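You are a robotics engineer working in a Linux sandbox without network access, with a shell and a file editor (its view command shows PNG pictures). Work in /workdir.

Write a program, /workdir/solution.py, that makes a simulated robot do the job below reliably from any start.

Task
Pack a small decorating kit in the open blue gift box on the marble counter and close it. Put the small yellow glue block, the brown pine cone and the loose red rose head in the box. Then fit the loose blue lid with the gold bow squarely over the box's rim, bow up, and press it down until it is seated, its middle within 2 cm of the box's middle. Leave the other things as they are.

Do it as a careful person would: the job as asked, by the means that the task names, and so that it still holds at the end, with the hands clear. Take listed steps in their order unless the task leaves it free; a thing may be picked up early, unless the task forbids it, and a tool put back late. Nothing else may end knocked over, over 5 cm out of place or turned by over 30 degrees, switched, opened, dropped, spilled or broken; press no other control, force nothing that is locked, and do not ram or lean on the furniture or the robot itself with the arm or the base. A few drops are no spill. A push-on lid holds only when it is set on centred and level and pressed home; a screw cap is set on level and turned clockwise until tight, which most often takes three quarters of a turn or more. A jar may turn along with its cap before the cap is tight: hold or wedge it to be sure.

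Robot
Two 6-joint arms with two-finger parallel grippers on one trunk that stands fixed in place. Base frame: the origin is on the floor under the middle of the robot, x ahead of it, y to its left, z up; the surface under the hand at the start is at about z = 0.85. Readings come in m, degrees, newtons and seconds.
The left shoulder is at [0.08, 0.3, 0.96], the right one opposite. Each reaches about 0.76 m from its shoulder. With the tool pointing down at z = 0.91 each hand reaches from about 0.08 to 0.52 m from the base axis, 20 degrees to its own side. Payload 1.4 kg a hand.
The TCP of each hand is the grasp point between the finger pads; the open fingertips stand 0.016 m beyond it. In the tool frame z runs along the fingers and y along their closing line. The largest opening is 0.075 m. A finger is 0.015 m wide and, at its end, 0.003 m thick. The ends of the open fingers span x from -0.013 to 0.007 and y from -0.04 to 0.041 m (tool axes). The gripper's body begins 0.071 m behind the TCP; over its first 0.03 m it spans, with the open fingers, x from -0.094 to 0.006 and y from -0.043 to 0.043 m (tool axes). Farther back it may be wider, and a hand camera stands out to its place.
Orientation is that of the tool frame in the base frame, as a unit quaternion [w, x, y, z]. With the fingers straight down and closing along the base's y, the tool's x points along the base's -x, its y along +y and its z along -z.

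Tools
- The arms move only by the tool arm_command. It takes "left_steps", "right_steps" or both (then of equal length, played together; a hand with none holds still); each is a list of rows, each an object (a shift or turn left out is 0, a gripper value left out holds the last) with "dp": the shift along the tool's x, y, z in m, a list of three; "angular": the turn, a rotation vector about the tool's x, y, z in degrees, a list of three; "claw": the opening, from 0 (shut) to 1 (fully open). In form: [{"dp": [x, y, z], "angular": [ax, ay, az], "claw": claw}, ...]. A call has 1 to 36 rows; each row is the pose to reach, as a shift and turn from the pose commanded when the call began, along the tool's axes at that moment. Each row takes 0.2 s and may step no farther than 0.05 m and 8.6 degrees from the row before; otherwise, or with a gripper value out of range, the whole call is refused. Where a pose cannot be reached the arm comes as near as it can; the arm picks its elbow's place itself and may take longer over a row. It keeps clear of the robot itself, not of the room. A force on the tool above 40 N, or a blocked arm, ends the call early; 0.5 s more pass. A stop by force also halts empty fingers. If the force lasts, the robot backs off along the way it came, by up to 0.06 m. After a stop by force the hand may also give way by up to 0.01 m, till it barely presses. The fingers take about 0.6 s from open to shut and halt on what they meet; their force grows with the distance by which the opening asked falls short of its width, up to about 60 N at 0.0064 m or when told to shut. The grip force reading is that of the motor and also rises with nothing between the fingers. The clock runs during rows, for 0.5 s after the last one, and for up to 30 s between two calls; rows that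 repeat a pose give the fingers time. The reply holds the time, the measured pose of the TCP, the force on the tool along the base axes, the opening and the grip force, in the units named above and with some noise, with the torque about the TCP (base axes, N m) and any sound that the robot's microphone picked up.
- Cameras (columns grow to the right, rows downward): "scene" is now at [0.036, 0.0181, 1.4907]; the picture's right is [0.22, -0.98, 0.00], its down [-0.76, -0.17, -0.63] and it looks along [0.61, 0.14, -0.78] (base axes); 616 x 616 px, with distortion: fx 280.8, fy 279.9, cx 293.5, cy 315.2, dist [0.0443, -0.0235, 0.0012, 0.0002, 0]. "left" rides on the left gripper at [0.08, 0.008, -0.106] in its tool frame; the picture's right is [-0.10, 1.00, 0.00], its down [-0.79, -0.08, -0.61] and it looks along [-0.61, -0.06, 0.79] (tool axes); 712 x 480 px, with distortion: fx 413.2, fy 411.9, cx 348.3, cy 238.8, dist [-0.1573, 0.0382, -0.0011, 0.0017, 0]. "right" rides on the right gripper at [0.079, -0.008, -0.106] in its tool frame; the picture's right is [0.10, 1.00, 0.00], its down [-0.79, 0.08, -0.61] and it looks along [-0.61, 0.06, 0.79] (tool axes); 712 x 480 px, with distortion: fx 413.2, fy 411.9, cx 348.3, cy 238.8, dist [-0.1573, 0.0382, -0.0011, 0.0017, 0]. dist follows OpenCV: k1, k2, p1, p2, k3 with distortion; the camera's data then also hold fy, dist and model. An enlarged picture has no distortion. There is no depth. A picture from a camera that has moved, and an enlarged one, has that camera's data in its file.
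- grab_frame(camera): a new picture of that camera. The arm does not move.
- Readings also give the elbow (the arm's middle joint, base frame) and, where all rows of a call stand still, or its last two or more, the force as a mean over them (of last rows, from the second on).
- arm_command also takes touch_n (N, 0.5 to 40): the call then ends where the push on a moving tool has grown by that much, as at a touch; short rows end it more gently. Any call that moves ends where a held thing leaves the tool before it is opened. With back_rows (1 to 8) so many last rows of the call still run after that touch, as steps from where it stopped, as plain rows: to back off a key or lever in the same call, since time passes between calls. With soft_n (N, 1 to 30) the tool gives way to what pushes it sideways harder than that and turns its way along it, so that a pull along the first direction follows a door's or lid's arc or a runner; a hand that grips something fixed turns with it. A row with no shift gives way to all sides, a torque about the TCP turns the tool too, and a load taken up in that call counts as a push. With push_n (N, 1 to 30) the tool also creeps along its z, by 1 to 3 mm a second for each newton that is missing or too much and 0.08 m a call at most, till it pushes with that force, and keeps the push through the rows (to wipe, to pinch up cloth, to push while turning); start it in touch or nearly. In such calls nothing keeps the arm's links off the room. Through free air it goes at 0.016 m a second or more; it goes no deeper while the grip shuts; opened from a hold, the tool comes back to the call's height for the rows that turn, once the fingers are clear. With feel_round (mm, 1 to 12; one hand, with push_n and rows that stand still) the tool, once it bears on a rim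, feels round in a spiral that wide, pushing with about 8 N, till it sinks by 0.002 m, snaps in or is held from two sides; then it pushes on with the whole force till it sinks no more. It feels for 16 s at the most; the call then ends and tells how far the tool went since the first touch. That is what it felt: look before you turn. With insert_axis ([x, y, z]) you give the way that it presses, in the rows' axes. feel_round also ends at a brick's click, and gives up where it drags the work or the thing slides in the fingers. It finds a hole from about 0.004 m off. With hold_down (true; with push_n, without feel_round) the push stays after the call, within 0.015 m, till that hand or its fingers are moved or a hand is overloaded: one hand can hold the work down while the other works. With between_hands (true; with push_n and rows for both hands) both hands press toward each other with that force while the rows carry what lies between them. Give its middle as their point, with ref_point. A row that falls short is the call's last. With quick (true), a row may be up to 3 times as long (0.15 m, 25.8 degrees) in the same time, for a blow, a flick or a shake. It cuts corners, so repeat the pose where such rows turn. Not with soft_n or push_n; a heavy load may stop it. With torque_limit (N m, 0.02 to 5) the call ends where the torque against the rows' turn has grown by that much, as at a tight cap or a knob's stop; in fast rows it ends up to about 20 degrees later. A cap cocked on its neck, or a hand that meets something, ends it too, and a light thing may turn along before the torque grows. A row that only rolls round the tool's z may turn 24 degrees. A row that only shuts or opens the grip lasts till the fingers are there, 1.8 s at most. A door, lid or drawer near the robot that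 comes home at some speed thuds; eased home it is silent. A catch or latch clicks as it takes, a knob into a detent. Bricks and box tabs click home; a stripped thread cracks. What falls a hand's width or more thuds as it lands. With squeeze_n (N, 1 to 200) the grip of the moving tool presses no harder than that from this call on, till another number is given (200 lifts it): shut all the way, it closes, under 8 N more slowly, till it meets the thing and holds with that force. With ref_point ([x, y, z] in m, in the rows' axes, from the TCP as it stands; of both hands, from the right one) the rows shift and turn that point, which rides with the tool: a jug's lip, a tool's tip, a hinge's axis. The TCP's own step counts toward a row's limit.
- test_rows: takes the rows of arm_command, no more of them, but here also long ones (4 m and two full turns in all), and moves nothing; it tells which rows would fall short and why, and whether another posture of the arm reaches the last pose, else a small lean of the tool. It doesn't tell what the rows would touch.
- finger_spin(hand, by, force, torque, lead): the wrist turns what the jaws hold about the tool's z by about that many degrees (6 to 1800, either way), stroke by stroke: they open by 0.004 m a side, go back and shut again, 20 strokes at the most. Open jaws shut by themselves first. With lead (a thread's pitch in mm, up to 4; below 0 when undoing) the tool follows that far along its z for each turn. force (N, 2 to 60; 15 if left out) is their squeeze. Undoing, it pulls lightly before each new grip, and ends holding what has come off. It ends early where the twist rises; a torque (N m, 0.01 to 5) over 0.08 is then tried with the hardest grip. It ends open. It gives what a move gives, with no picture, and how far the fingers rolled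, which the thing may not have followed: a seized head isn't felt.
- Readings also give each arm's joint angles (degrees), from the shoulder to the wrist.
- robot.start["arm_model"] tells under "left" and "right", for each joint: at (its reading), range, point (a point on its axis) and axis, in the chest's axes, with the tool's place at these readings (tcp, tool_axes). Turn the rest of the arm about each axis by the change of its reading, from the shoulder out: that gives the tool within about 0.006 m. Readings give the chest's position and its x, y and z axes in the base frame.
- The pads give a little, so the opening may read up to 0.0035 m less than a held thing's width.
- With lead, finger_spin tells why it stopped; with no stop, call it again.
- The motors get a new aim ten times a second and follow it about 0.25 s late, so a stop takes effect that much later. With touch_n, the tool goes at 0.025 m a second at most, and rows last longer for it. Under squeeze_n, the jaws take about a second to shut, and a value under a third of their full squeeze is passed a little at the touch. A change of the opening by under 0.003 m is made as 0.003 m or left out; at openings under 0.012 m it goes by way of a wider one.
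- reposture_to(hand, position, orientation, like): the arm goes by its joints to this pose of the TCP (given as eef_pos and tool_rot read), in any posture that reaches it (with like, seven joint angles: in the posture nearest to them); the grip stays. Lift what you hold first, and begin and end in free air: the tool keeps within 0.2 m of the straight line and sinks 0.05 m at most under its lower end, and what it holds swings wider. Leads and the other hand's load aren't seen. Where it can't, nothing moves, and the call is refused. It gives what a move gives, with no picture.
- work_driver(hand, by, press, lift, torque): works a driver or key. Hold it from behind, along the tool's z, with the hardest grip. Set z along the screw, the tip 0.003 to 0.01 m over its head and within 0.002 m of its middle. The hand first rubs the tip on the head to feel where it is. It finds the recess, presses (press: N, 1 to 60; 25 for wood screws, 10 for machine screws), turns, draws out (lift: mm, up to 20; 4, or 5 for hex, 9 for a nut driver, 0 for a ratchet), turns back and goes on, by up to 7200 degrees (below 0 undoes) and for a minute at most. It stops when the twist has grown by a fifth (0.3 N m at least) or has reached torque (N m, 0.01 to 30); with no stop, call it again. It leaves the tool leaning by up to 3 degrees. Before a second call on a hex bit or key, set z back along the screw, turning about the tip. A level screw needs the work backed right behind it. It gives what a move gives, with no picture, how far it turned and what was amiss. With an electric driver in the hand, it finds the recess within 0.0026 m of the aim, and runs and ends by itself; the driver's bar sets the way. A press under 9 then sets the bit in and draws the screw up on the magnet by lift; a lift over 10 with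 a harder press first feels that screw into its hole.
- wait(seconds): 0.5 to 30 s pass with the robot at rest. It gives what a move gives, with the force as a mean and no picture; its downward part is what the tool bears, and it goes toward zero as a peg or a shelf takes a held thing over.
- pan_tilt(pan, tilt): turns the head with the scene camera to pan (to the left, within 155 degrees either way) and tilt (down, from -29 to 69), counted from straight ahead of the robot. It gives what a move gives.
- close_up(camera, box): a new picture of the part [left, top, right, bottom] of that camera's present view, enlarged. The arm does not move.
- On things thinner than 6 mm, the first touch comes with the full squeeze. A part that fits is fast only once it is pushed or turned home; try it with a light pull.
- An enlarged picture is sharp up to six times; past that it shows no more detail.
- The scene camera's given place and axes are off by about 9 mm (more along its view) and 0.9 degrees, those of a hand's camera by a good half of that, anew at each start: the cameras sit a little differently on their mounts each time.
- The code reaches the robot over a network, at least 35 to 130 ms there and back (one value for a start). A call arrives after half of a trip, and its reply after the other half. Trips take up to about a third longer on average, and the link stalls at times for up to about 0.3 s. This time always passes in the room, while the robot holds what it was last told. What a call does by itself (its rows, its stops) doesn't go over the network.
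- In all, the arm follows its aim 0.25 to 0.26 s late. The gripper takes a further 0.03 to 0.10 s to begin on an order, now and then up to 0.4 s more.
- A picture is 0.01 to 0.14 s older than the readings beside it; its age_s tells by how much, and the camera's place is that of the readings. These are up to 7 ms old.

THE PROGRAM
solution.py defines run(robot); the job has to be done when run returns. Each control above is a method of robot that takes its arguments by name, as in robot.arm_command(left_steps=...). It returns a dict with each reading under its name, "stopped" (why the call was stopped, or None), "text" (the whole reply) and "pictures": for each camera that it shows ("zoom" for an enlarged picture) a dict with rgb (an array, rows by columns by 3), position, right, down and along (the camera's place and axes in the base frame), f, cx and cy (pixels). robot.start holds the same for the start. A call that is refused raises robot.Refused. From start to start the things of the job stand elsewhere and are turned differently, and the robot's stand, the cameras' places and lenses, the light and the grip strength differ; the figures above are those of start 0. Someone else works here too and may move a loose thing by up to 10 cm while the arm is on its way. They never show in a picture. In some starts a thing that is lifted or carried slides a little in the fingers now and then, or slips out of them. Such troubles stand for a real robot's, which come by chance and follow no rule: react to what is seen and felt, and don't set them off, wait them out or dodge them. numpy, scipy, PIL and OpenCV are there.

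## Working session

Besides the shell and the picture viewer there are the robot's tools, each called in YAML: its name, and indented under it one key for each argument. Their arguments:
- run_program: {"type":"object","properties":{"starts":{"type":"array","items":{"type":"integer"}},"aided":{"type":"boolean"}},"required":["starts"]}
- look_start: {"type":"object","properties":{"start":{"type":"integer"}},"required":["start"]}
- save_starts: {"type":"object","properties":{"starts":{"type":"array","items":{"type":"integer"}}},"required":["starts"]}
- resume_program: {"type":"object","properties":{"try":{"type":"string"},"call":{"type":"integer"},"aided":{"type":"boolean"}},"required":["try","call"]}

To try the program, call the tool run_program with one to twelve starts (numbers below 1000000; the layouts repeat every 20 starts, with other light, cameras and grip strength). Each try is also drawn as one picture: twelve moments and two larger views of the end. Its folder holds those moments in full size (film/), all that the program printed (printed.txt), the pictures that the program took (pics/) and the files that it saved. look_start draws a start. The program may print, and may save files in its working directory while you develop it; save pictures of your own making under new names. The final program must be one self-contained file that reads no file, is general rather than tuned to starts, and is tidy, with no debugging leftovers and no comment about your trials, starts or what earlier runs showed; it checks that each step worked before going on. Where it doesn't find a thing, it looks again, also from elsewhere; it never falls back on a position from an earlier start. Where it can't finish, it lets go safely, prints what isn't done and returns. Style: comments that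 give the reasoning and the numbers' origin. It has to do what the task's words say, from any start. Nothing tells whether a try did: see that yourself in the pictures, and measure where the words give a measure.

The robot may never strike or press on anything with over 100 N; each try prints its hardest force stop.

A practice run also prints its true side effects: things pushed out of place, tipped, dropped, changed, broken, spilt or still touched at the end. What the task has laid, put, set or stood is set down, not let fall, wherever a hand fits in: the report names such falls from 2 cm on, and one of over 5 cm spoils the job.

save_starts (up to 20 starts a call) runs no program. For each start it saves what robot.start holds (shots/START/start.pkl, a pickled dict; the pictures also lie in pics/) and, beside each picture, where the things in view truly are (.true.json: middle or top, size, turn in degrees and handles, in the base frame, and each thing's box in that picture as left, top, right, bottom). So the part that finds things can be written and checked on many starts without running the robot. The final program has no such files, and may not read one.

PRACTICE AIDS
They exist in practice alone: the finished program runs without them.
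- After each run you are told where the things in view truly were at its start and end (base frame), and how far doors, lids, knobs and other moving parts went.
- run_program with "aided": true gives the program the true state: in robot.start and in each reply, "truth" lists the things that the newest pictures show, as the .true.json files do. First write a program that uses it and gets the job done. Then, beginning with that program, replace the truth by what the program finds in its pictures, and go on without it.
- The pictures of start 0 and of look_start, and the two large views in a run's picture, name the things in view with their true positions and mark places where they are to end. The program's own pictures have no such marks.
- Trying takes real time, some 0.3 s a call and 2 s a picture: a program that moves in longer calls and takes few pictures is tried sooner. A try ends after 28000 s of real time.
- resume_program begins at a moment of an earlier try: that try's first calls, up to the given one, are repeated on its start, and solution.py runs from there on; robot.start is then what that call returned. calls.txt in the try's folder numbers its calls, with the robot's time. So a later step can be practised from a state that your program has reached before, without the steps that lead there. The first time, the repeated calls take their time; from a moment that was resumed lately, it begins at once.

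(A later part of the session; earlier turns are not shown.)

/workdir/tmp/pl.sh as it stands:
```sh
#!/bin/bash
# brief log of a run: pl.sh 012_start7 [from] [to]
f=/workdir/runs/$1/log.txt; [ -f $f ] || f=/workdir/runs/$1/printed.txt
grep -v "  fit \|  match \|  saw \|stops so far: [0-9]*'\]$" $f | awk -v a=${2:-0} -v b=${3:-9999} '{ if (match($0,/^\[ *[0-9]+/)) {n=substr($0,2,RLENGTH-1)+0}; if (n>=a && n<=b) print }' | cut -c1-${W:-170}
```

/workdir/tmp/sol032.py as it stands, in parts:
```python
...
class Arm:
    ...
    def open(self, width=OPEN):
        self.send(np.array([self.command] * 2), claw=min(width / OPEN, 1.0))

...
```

run_program:
  starts: [22,31,35,37,38,39,20,28,24,27]
  aided: true

```text
start 22: the program ran to its end; ended at 474 s after 213 calls; force stops 0; side effects: none; picture: runs/032_start22/film.png
truly, at the start (base frame, m): glue block middle [0.559, -0.182, 0.861], turned 152.0 degrees; gift box middle [0.485, 0.016, 0.898], turned -100.0 degrees; pine cone middle [0.623, -0.073, 0.878], turned -19.0 degrees; rose head middle [0.486, -0.205, 0.867], turned -35.0 degrees; box lid middle [0.594, 0.344, 0.876], turned 147.0 degrees; fern bunch middle [0.57, -0.532, 0.894], turned -90.0 degrees; fallen leaf middle [0.689, 0.107, 0.852], turned -90.0 degrees; fallen leaf middle [0.74, 0.085, 0.852], turned -40.0 degrees; dye pail middle [0.529, -0.687, 0.925], turned -90.0 degrees; fallen leaf middle [0.741, -0.009, 0.852], turned 60.0 degrees
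truly, at the end (base frame, m): gift box middle [0.484, 0.071, 0.898], turned -99.0 degrees; box lid middle [0.484, 0.07, 0.947], turned 171.0 degrees; rose petal middle [0.416, -0.563, 0.851], turned 110.0 degrees; fern bunch middle [0.57, -0.532, 0.894], turned -90.0 degrees; dye pail middle [0.529, -0.687, 0.925], turned -90.0 degrees; bouquet in orange paper middle [0.126, -0.812, 1.093], turned -90.0 degrees; rose petal middle [0.672, 0.503, 0.852], turned -100.0 degrees
truly, parts that move: blue tape dispenser roll turns from 0 (shut) to 360 (open) degrees: -0 at the start, -0 to -0 on the way, -0 at the end; blue small tape dispenser roll turns from 0 (shut) to 360 (open) degrees: -0 at the start, -0 to -0 on the way, -0 at the end
Mishap: the gift box has moved.
Mishap: the pine cone has moved.
Mishap: the right arm stopped in row 3 (right hand): the held thing left the tool.
Mishap: the right arm stopped in row 5 (right hand): the held thing left the tool.
The kit is packed and the box is closed.

start 31: the program ran to its end; ended at 423 s after 181 calls; force stops 0; side effects: none; picture: runs/032_start31/film.png
truly, at the start (base frame, m): glue block middle [0.402, -0.074, 0.861], turned -170.0 degrees; gift box middle [0.446, 0.133, 0.898], turned 4.0 degrees; pine cone middle [0.502, -0.086, 0.878], turned -104.0 degrees; rose head middle [0.539, -0.183, 0.867], turned -168.0 degrees; box lid middle [0.425, 0.312, 0.876], turned 87.0 degrees; fern bunch middle [0.52, -0.532, 0.894], turned -90.0 degrees; fallen leaf middle [0.639, 0.107, 0.852], turned -90.0 degrees; fallen leaf middle [0.691, -0.009, 0.852], turned 60.0 degrees; fallen leaf middle [0.69, 0.085, 0.852], turned -40.0 degrees
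truly, at the end (base frame, m): gift box middle [0.453, 0.128, 0.898], turned 4.0 degrees; box lid middle [0.454, 0.127, 0.947], turned -176.0 degrees; rose petal middle [0.366, -0.563, 0.851], turned 110.0 degrees; fern bunch middle [0.52, -0.532, 0.894], turned -90.0 degrees; dye pail middle [0.479, -0.687, 0.925], turned -90.0 degrees; rose petal middle [0.622, 0.503, 0.852], turned -100.0 degrees
truly, parts that move: blue tape dispenser roll turns from 0 (shut) to 360 (open) degrees: -0 at the start, -0 to -0 on the way, -0 at the end; blue small tape dispenser roll turns from 0 (shut) to 360 (open) degrees: -0 at the start, -0 to -0 on the way, -0 at the end
Mishap: the fingers missed the pine cone.
Mishap: the pine cone has moved.
The kit is packed and the box is closed.

start 35: the program ran to its end; ended at 406 s after 182 calls; force stops 0; side effects: none; picture: runs/032_start35/film.png
truly, at the start (base frame, m): glue block middle [0.475, -0.163, 0.861], turned 138.0 degrees; gift box middle [0.632, -0.056, 0.898], turned 0.0 degrees; pine cone middle [0.581, -0.2, 0.878], turned 54.0 degrees; rose head middle [0.449, -0.253, 0.867], turned -8.0 degrees; box lid middle [0.572, 0.167, 0.876], turned 129.0 degrees; fern bunch middle [0.57, -0.582, 0.894], turned -90.0 degrees; fallen leaf middle [0.689, 0.057, 0.852], turned -90.0 degrees; fallen leaf middle [0.74, 0.035, 0.852], turned -40.0 degrees
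truly, at the end (base frame, m): gift box middle [0.643, -0.055, 0.898], turned 1.0 degrees; box lid middle [0.643, -0.056, 0.947], turned -179.0 degrees; rose petal middle [0.416, -0.613, 0.851], turned 110.0 degrees; fern bunch middle [0.57, -0.582, 0.894], turned -90.0 degrees; dye pail middle [0.529, -0.737, 0.925], turned -90.0 degrees; rose petal middle [0.672, 0.453, 0.852], turned -100.0 degrees
truly, parts that move: blue small tape dispenser roll turns from 0 (shut) to 360 (open) degrees: -0 at the start, -0 to -0 on the way, -0 at the end; blue tape dispenser roll turns from 0 (shut) to 360 (open) degrees: -0 at the start, -0 to -0 on the way, -0 at the end
The kit is packed and the box is closed.

start 37: the program ran to its end; ended at 461 s after 196 calls; force stops 0; side effects: none; picture: runs/032_start37/film.png
truly, at the start (base frame, m): glue block middle [0.504, -0.196, 0.861], turned 50.0 degrees; gift box middle [0.642, -0.047, 0.898], turned 94.0 degrees; pine cone middle [0.652, -0.165, 0.878], turned -126.0 degrees; rose head middle [0.617, -0.241, 0.867], turned 69.0 degrees; box lid middle [0.639, 0.144, 0.876], turned 166.0 degrees; fern bunch middle [0.62, -0.582, 0.894], turned -90.0 degrees; fallen leaf middle [0.739, 0.057, 0.852], turned -90.0 degrees
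truly, at the end (base frame, m): gift box middle [0.65, -0.046, 0.898], turned 94.0 degrees; box lid middle [0.65, -0.047, 0.947], turned -176.0 degrees; rose petal middle [0.466, -0.613, 0.851], turned 110.0 degrees; fern bunch middle [0.62, -0.582, 0.894], turned -90.0 degrees; dye pail middle [0.579, -0.737, 0.925], turned -90.0 degrees; bouquet in orange paper middle [0.176, -0.862, 1.093], turned -90.0 degrees
truly, parts that move: blue small tape dispenser roll turns from 0 (shut) to 360 (open) degrees: -0 at the start, -0 to -0 on the way, -0 at the end; blue tape dispenser roll turns from 0 (shut) to 360 (open) degrees: -0 at the start, -0 to -0 on the way, -0 at the end
Mishap: the pine cone has moved.
Mishap: the hand does not get down into the box.
The kit is packed and the box is closed.

start 38: the program ran to its end; ended at 335 s after 149 calls; force stops 0; side effects: none; picture: runs/032_start38/film.png
truly, at the start (base frame, m): glue block middle [0.502, -0.232, 0.861], turned 32.0 degrees; gift box middle [0.479, -0.058, 0.898], turned 37.0 degrees; pine cone middle [0.652, -0.208, 0.878], turned -37.0 degrees; rose head middle [0.606, -0.301, 0.867], turned 131.0 degrees; box lid middle [0.482, 0.217, 0.876], turned 163.0 degrees; fern bunch middle [0.57, -0.632, 0.894], turned -90.0 degrees; fallen leaf middle [0.741, -0.109, 0.852], turned 60.0 degrees; fallen leaf middle [0.689, 0.007, 0.852], turned -90.0 degrees
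truly, at the end (base frame, m): gift box middle [0.485, -0.066, 0.898], turned 37.0 degrees; box lid middle [0.484, -0.067, 0.947], turned 127.0 degrees; rose petal middle [0.416, -0.663, 0.851], turned 110.0 degrees; fern bunch middle [0.57, -0.632, 0.894], turned -90.0 degrees; dye pail middle [0.529, -0.787, 0.925], turned -90.0 degrees; rose petal middle [0.672, 0.403, 0.852], turned -100.0 degrees
truly, parts that move: blue tape dispenser roll turns from 0 (shut) to 360 (open) degrees: -0 at the start, -0 to -0 on the way, -0 at the end; blue small tape dispenser roll turns from 0 (shut) to 360 (open) degrees: -0 at the start, -0 to -0 on the way, -0 at the end
The kit is packed and the box is closed.

start 39: the program ran to its end; ended at 335 s after 151 calls; force stops 0; side effects: none; picture: runs/032_start39/film.png
truly, at the start (base frame, m): glue block middle [0.453, -0.252, 0.861], turned 127.0 degrees; gift box middle [0.562, -0.037, 0.898], turned 23.0 degrees; pine cone middle [0.649, -0.171, 0.878], turned -87.0 degrees; rose head middle [0.585, -0.25, 0.867], turned 25.0 degrees; box lid middle [0.498, 0.21, 0.876], turned 5.0 degrees; fern bunch middle [0.57, -0.582, 0.894], turned -90.0 degrees; fallen leaf middle [0.689, 0.057, 0.852], turned -90.0 degrees; fallen leaf middle [0.741, -0.059, 0.852], turned 60.0 degrees; fallen leaf middle [0.74, 0.035, 0.852], turned -40.0 degrees
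truly, at the end (base frame, m): gift box middle [0.571, -0.041, 0.898], turned 22.0 degrees; box lid middle [0.57, -0.04, 0.947], turned -68.0 degrees; rose petal middle [0.416, -0.613, 0.851], turned 110.0 degrees; fern bunch middle [0.57, -0.582, 0.894], turned -90.0 degrees; dye pail middle [0.529, -0.737, 0.925], turned -90.0 degrees; rose petal middle [0.672, 0.453, 0.852], turned -100.0 degrees
truly, parts that move: blue tape dispenser roll turns from 0 (shut) to 360 (open) degrees: -0 at the start, -0 to -0 on the way, -0 at the end; blue small tape dispenser roll turns from 0 (shut) to 360 (open) degrees: -0 at the start, -0 to -0 on the way, -0 at the end
The kit is packed and the box is closed.

start 20: the program ran to its end; ended at 407 s after 181 calls; force stops 0; side effects: none; picture: runs/032_start20/film.png
truly, at the start (base frame, m): glue block middle [0.378, -0.189, 0.861], turned -106.0 degrees; gift box middle [0.434, 0.029, 0.898], turned -51.0 degrees; pine cone middle [0.533, -0.15, 0.878], turned 80.0 degrees; rose head middle [0.575, -0.233, 0.867], turned 114.0 degrees; box lid middle [0.483, 0.289, 0.876], turned 22.0 degrees; fern bunch middle [0.52, -0.582, 0.894], turned -90.0 degrees; fallen leaf middle [0.691, -0.059, 0.852], turned 60.0 degrees; fallen leaf middle [0.639, 0.057, 0.852], turned -90.0 degrees; fallen leaf middle [0.69, 0.035, 0.852], turned -40.0 degrees
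truly, at the end (base frame, m): gift box middle [0.439, 0.03, 0.898], turned -49.0 degrees; box lid middle [0.44, 0.03, 0.947], turned -49.0 degrees; rose petal middle [0.366, -0.613, 0.851], turned 110.0 degrees; fern bunch middle [0.52, -0.582, 0.894], turned -90.0 degrees; dye pail middle [0.479, -0.737, 0.925], turned -90.0 degrees; rose petal middle [0.622, 0.453, 0.852], turned -100.0 degrees
truly, parts that move: blue tape dispenser roll turns from 0 (shut) to 360 (open) degrees: -0 at the start, -0 to -0 on the way, -0 at the end; blue small tape dispenser roll turns from 0 (shut) to 360 (open) degrees: -0 at the start, -0 to -0 on the way, -0 at the end
The kit is packed and the box is closed.

start 28: the program ran to its end; ended at 504 s after 213 calls; force stops 0; side effects: none; picture: runs/032_start28/film.png
truly, at the start (base frame, m): glue block middle [0.369, 0.007, 0.861], turned -39.0 degrees; gift box middle [0.581, 0.001, 0.898], turned 94.0 degrees; pine cone middle [0.605, -0.156, 0.878], turned -53.0 degrees; rose head middle [0.514, -0.202, 0.867], turned 159.0 degrees; box lid middle [0.488, 0.329, 0.876], turned 161.0 degrees; fern bunch middle [0.52, -0.532, 0.894], turned -90.0 degrees; rose petal middle [0.622, 0.503, 0.852], turned -100.0 degrees; fallen leaf middle [0.639, 0.107, 0.852], turned -90.0 degrees; fallen leaf middle [0.69, 0.085, 0.852], turned -40.0 degrees; tape dispenser middle [0.804, 0.278, 0.893], turned -86.0 degrees; blue tape dispenser roll middle [0.806, 0.255, 0.921], turned to -0.0 degrees (shut 0.0, open 360.0); rose petal middle [0.763, 0.066, 0.851], turned -30.0 degrees
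truly, at the end (base frame, m): gift box middle [0.593, 0.006, 0.898], turned 94.0 degrees; box lid middle [0.593, 0.006, 0.947], turned -176.0 degrees; rose petal middle [0.366, -0.563, 0.851], turned 110.0 degrees; fern bunch middle [0.52, -0.532, 0.894], turned -90.0 degrees; dye pail middle [0.479, -0.687, 0.925], turned -90.0 degrees; rose petal middle [0.622, 0.503, 0.852], turned -100.0 degrees
truly, parts that move: blue tape dispenser roll turns from 0 (shut) to 360 (open) degrees: -0 at the start, -0 to -0 on the way, -0 at the end; blue small tape dispenser roll turns from 0 (shut) to 360 (open) degrees: -0 at the start, -0 to -0 on the way, -0 at the end
Mishap: the right arm stopped in row 10 (right hand): the held thing left the tool.
Mishap: the right arm stopped in row 9 (right hand): the held thing left the tool.
The kit is packed and the box is closed.

start 24: the program ran to its end; ended at 345 s after 148 calls; force stops 0; side effects: none; picture: runs/032_start24/film.png
truly, at the start (base frame, m): glue block middle [0.418, -0.082, 0.861], turned -52.0 degrees; gift box middle [0.482, 0.073, 0.898], turned 36.0 degrees; pine cone middle [0.539, -0.125, 0.878], turned 107.0 degrees; rose head middle [0.607, -0.204, 0.867], turned 18.0 degrees; box lid middle [0.48, 0.363, 0.876], turned -116.0 degrees; fern bunch middle [0.57, -0.532, 0.894], turned -90.0 degrees; rose petal middle [0.672, 0.503, 0.852], turned -100.0 degrees; fallen leaf middle [0.689, 0.107, 0.852], turned -90.0 degrees; fallen leaf middle [0.741, -0.009, 0.852], turned 60.0 degrees
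truly, at the end (base frame, m): gift box middle [0.486, 0.072, 0.898], turned 37.0 degrees; box lid middle [0.486, 0.072, 0.947], turned 127.0 degrees; rose petal middle [0.416, -0.563, 0.851], turned 110.0 degrees; fern bunch middle [0.57, -0.532, 0.894], turned -90.0 degrees; dye pail middle [0.529, -0.687, 0.925], turned -90.0 degrees; bouquet in orange paper middle [0.126, -0.812, 1.093], turned -90.0 degrees; rose petal middle [0.672, 0.503, 0.852], turned -100.0 degrees
truly, parts that move: blue tape dispenser roll turns from 0 (shut) to 360 (open) degrees: -0 at the start, -0 to -0 on the way, -0 at the end; blue small tape dispenser roll turns from 0 (shut) to 360 (open) degrees: -0 at the start, -0 to -0 on the way, -0 at the end
The kit is packed and the box is closed.

start 27: the program ran to its end; ended at 526 s after 245 calls; force stops 0; side effects: none; picture: runs/032_start27/film.png
truly, at the start (base frame, m): glue block middle [0.426, -0.257, 0.861], turned 108.0 degrees; gift box middle [0.513, 0.001, 0.898], turned -15.0 degrees; pine cone middle [0.463, -0.16, 0.878], turned 138.0 degrees; rose head middle [0.559, -0.213, 0.867], turned -25.0 degrees; box lid middle [0.607, 0.201, 0.876], turned -98.0 degrees; fallen leaf middle [0.689, 0.057, 0.852], turned -90.0 degrees; fern bunch middle [0.57, -0.582, 0.894], turned -90.0 degrees; fallen leaf middle [0.74, 0.035, 0.852], turned -40.0 degrees
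truly, at the end (base frame, m): gift box middle [0.579, -0.067, 0.898], turned -11.0 degrees; box lid middle [0.578, -0.067, 0.947], turned 169.0 degrees; rose petal middle [0.416, -0.613, 0.851], turned 110.0 degrees; fern bunch middle [0.57, -0.582, 0.894], turned -90.0 degrees; dye pail middle [0.529, -0.737, 0.925], turned -90.0 degrees; rose petal middle [0.672, 0.453, 0.852], turned -100.0 degrees; bouquet in orange paper middle [0.126, -0.862, 1.093], turned -90.0 degrees
truly, parts that move: blue small tape dispenser roll turns from 0 (shut) to 360 (open) degrees: -0 at the start, -0 to -0 on the way, -0 at the end; blue tape dispenser roll turns from 0 (shut) to 360 (open) degrees: -0 at the start, -0 to -0 on the way, -0 at the end
Mishap: the right arm stopped in row 8 (right hand): the held thing left the tool.
Mishap: the lid is not seen where it was.
Mishap: the lid is not seen in the hand.
Mishap: the lid is not seen in the hand.
Mishap: the lid is not seen in the hand.
Mishap: the lid is not seen where it was.
The kit is packed and the box is closed.
```

```bash
cd /workdir; cat > tmp/verify.py <<'EOF'
# verify.py RUNPAT : last true place of each item relative to the box (aided runs), and the lid's
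import pickle,glob,sys,numpy as np
for d in sorted(glob.glob(f'/workdir/runs/{sys.argv[1]}*')):
    log=pickle.load(open(d+'/log.pkl','rb')); T={}; rel={}
    for k,(n,kw,r) in enumerate(log):
        tr={t['name']:t for t in r.get('truth') or []}; T.update(tr)
        for nm in ('glue block','pine cone','rose head','box lid'):
            if nm in tr and 'gift box' in T:
                b=T['gift box']; a=np.radians(b['yaw']); v=np.array(tr[nm]['centre'])-b['centre']
                rel[nm]='%s(%d,%d,z%d,t%d)@%d'%(nm[:4],1000*(v[0]*np.cos(a)+v[1]*np.sin(a)),1000*(-v[0]*np.sin(a)+v[1]*np.cos(a)),1000*tr[nm]['centre'][2]-850,tr[nm]['tilt'],k)
    print(d[14:],*rel.values(),'of',len(log))
EOF
python tmp/verify.py 032; W=190 tmp/pl.sh 032_start31 48 85
```

```text
032_start20 glue(37,16,z15,t0)@181 pine(9,-31,z32,t0)@181 rose(-19,24,z21,t0)@181 box (0,0,z97,t0)@181 of 182
032_start22 glue(-15,17,z15,t0)@213 pine(-28,-24,z32,t0)@213 rose(27,12,z21,t0)@213 box (0,0,z97,t0)@213 of 214
032_start24 glue(37,-9,z15,t0)@148 pine(-15,-13,z32,t0)@148 rose(16,38,z21,t34)@148 box (0,0,z97,t0)@148 of 149
032_start27 glue(34,18,z15,t0)@245 pine(-22,16,z32,t0)@245 rose(-3,-35,z21,t0)@245 box (0,0,z97,t0)@245 of 246
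032_start28 glue(-27,-14,z15,t0)@213 pine(32,-30,z32,t0)@213 rose(28,6,z21,t0)@210 box (0,0,z97,t0)@213 of 214
032_start31 glue(18,21,z15,t0)@181 pine(21,-26,z32,t0)@181 rose(-21,7,z21,t0)@181 box (0,-1,z97,t0)@181 of 182
032_start35 glue(23,24,z15,t0)@182 pine(22,-28,z32,t0)@182 rose(-23,24,z21,t0)@153 box (0,0,z97,t0)@182 of 183
032_start37 glue(-8,-25,z15,t0)@196 pine(31,25,z32,t0)@193 rose(33,-43,z21,t34)@196 box (0,0,z97,t0)@196 of 197
032_start38 glue(33,-13,z15,t0)@149 pine(4,29,z32,t0)@149 rose(-12,-28,z21,t0)@149 box (-1,0,z97,t0)@149 of 150
032_start39 glue(33,13,z15,t0)@151 pine(-9,-18,z32,t0)@151 rose(36,-43,z22,t18)@151 box (0,1,z97,t0)@151 of 152
[ 52 sz] PICK pine cone Cone right cost 1.4 4.7 width 72 tilt 21
[ 55 sz]     TRUE pine cone ([0.502, -0.086, 0.878], -104.0, 0, [0.85, 0.906]) est-true [ 9.5 -8.6  0. ]
[ 58 sz]     TRUE pine cone ([0.502, -0.086, 0.878], -104.0, 0, [0.85, 0.906]) est-true [ 9.3 -8.6  0. ]
[ 59 sz]   err [-1.4 -1.6 -1.5 -4.2  3.2 -2.6]
[ 59 sz]   err [-1.4 -1.6 -1.5 -4.2  3.2 -2.6]
[ 61 sz]   width 0.0 31.6
[ 61 sz] MISHAP the fingers missed the pine cone
[ 65 sz] PICK pine cone Cone right cost 1.4 4.7 width 74 tilt 23
[ 68 sz]   MOVED pine cone [-23.4  -5.7   0. ] [ -5.1 -12.7   0. ]
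[ 68 sz]     TRUE pine cone ([0.478, -0.092, 0.878], -135.0, 0, [0.85, 0.906]) est-true [10.4 -8.7  0. ]
[ 68 sz] MISHAP the pine cone has moved
[ 71 sz] PICK pine cone Cone right cost 1.4 4.8 width 72 tilt 22
[ 74 sz]     TRUE pine cone ([0.478, -0.092, 0.878], -135.0, 0, [0.85, 0.906]) est-true [ 9.5 -8.7  0. ]
[ 77 sz]     TRUE pine cone ([0.478, -0.092, 0.878], -135.0, 0, [0.85, 0.906]) est-true [ 9.  -8.8  0. ]
[ 78 sz]   err [ 1.1  1.4  0.8  5.8 -1.5  3.3]
[ 78 sz]   err [ 1.1  1.4  0.8  5.8 -1.5  3.3]
[ 80 sz]   width 38.1 7.9
[ 83 sz]     TRUE pine cone ([0.48, -0.094, 1.003], -131.0, 1, [0.974, 1.031]) est-true [ 9.2 -7.7  0.6]
[ 83 sz] DROP pine cone cost 3.4 uv [ 19.2 -24.7] turn/tip/bank [40.5 -2.4 -5.4] fall 1 tilt 24
```

```bash
cd /workdir && awk '{ if (match($0,/^\[ *[0-9]+/)) {n=substr($0,2,RLENGTH-1)+0}; if (n>=150 && n<=232) print }' runs/032_start27/log.txt | grep -v "match\|stops so far: [0-9]*'\]$\| err " | cut -c1-175 | head -70
```

```text
[150 sz]   search rose head [(0.0, [446.0, -440.0]), (0.0, [446.0, -360.0]), (0.0, [446.0, -280.0])]
[153 r]   fit gift box 0.84 117
[153 r]   saw gift box [574.9 -63.5 850. ] -10.2 moved [ 0.5 -0.1  0. ] miss [-0.4 -0.4  0.3 -1.1  1.2 -0. ]
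[153 r] PEEK right 31 28
[153 r]   search rose head [(0.0, [446.0, -440.0]), (0.0, [446.0, -360.0]), (0.0, [446.0, -280.0])]
[153 r]   saw rose head [566.3 -95.6 854. ] -10.2 moved [ -8.6 -32.2   0. ] miss [-0.  0.  0.]
[156 s]   search glue block [(0.0, [554.0, 159.0]), (0.0, [654.0, -8.0]), (0.0, [648.0, 146.0])]
[156 s]   search pine cone [(0.0, [446.0, -440.0]), (0.0, [446.0, -440.0]), (0.0, [446.0, -360.0])]
[156 s]   search rose head [(0.0, [446.0, -440.0]), (0.0, [446.0, -360.0]), (0.0, [446.0, -280.0])]
[157 sz]   fit lid 0.93 142
[157 sz]   saw lid [611. 210. 850.] -7.3 moved [-0.2 -0.2  0. ] miss [1.5 0.3 0.  0.8 0.2 0. ]
[158 sz]   fit gift box 0.78 135
[158 sz]   saw gift box [574.9 -63.3 850. ] -10.1 moved [0.1 0.  0. ] miss [-0.8  0.1 -0.7  1.   0.2 -0. ]
[158 sz] LID plans [(np.float64(5.6), 'left', array([ 62.2,   0.9, -35.4]), False), (np.float64(73.3), 'right', array([ 63. ,   1.2, -43. ]), False)]
[161 sz]   fit gift box 0.82 72
[161 sz]   saw gift box [574.9 -63.2 850. ] -10.1 moved [-0.  0.  0.] miss [ 0.  -0.5  0.2  1.  -0.3 -0.2]
[161 sz]   fit gift box 0.82 126
[161 sz]   saw gift box [573.6 -62.6 850. ] -10.0 moved [-1.3  0.6  0. ] miss [ 0.1  0.   0.   0.2  0.2 -0.1]
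[161 sz]     TRUE gift box ([0.568, -0.071, 0.898], -11.0, 0, [0.85, 0.947]) est-true [5.6 8.4 0.3]
[164 sz]   fit gift box 0.77 92
[164 sz]   saw gift box [573.6 -62.6 850. ] -10.0 moved [0. 0. 0.] miss [-0.3  0.   0.   1.1 -0.2 -0.3]
[164 sz]   fit gift box 0.88 136
[164 sz]   saw gift box [573.5 -62.5 850. ] -10.0 moved [-0.1  0.1  0. ] miss [ 0.1 -0.1  0.   0.2  0.1 -0. ]
[164 sz]     TRUE gift box ([0.568, -0.071, 0.898], -11.0, 0, [0.85, 0.947]) est-true [5.5 8.5 0.3]
[164 sz] LID plans [(np.float64(5.3), 'left', array([ 61.4,   0.9, -34.9]), False), (np.float64(73.3), 'right', array([ 63. ,   1.5, -43. ]), False)]
[167 sz]   fit lid 0.0 0
[167 sz]     TRUE lid ([0.607, 0.201, 0.876], -98.0, 0, [0.85, 0.902]) est-true [  2.2  10.  -11.2]
[167 sz] MISHAP the lid is not seen where it was
[169 sz]   fit lid 1.0 34
[171 sz]   fit lid 0.93 141
[171 sz]   saw lid [609.1 210.9 850. ] -7.2 moved [-0.1 -0.1  0. ] miss [1.6 0.2 0.  0.6 0.2 0. ]
[172 sz]   fit gift box 0.85 146
[172 sz]   saw gift box [573.5 -62.5 850. ] -10.0 moved [0. 0. 0.] miss [-0.6  0.  -0.3  0.7  0.1 -0.1]
[172 sz] LID plans [(np.float64(5.3), 'left', array([ 61.4,   1. , -34.8]), False), (np.float64(73.0), 'right', array([ 63. ,   1.2, -43. ]), False)]
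[175 sz]   fit lid 0.0 0
[175 sz]     TRUE lid ([0.607, 0.201, 0.876], -98.0, 0, [0.85, 0.902]) est-true [  2.1   9.9 -11.2]
[178 sz]   width 17.0 41.6
[181 sz]   fit lid 0.0 0
[181 sz]     TRUE lid ([0.608, 0.204, 0.919], -134.0, 14, [0.875, 0.962]) est-true [-3.2  8.9 -3.9]
[181 sz]   held vs plan [ 0. -0.  0. -0. -0.  0.]
[181 sz] FIT costs [2271.9 2726.9   92.8    0. ]
[183 sz]   fit gift box 1.0 20
[183 sz]   saw gift box [573.3 -62.7 850. ] -10.1 moved [-0.2 -0.2  0. ] miss [ 0.   0.4  0.3  2.3  4.2 -0.7]
[183 sz]   fit lid 0.0 0
[184 l] MISHAP the lid is not seen in the hand
[186 l] FIT costs [2271.8 2727.    92.8    0. ]
[188 sz]   fit gift box 1.0 20
[188 sz]   saw gift box [573.2 -62.8 850. ] -10.1 moved [-0.1 -0.2  0. ] miss [ 0.   0.4  0.3  2.2  3.9 -0.7]
[188 sz]   fit lid 0.0 0
[189 l] MISHAP the lid is not seen in the hand
[191 l] FIT costs [2271.8 2727.    92.9    0. ]
[193 sz]   fit gift box 1.0 20
[193 sz]   saw gift box [573.1 -63.  850. ] -10.1 moved [-0.1 -0.1  0. ] miss [ 0.   0.4  0.3  1.9  3.5 -0.7]
[193 sz]   fit lid 0.0 0
[194 l] MISHAP the lid is not seen in the hand
[204 sz]   fit lid 0.98 118
[204 sz]   saw lid [592.7  80.4 850. ] -101.4 moved [ 9.1 -0.6  0. ] miss [ 0.7  0.  -0.2  0.4  0.6  0. ]
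[205 sz]   fit gift box 0.76 131
[205 sz]   MOVED gift box [-0.3 -1.6 -1.7] [ 0.2  5.3  3.9  0.8 -0.2  1.9]
[205 sz]   saw gift box [570.8 -64.2 850. ] -10.5 moved [-1.7 -1.4  0. ] miss [-0.8  0.1  0.2  1.2 -0.3  0. ]
[205 sz] LID plans [(np.float64(2.3), 'left', array([61.2,  1. , -0.8]), False), (np.float64(2.2), 'right', array([60.3,  1.3, -0.3]), False)]
[210 sz]   fit lid 0.0 0
[210 sz]     TRUE lid ([0.59, 0.071, 0.876], 168.0, 0, [0.85, 0.902]) est-true [  2.7   9.4 -11.2]
[210 sz] MISHAP the lid is not seen where it was
[212 sz]   fit lid 0.0 0
[214 sz]   fit lid 0.95 126
[214 sz]   saw lid [592.7  80.4 850. ] -101.4 moved [-0. -0.  0.] miss [ 0.8 -0.  -0.1  0.3  0.4 -0. ]
[215 sz]   fit gift box 0.84 145
[215 sz]   saw gift box [570.6 -64.2 850. ] -10.5 moved [-0.1 -0.   0. ] miss [-0.6  0.1  0.5  0.8 -0.2 -0.2]
[215 sz] LID plans [(np.float64(2.3), 'left', array([61.2,  1.3, -0.7]), False), (np.float64(2.2), 'right', array([60.3,  1.1, -0.3]), False)]
```

```bash
cd /workdir; wc -l src/*.py; ls runs | tail -20
```

```text
  186 src/a_head.py
  114 src/b_kin.py
  193 src/c_things.py
  227 src/d_vis.py
   50 src/dev_log.py
  196 src/e_arm.py
  333 src/f_plan.py
  208 src/g_eyes.py
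  404 src/h_job.py
   15 src/run.py
 1926 total
027_start32
028_start32
029_start32
030_start32
031_start15
031_start22
031_start26
031_start33
031_start4
031_start8
032_start20
032_start22
032_start24
032_start27
032_start28
032_start31
032_start35
032_start37
032_start38
032_start39
```

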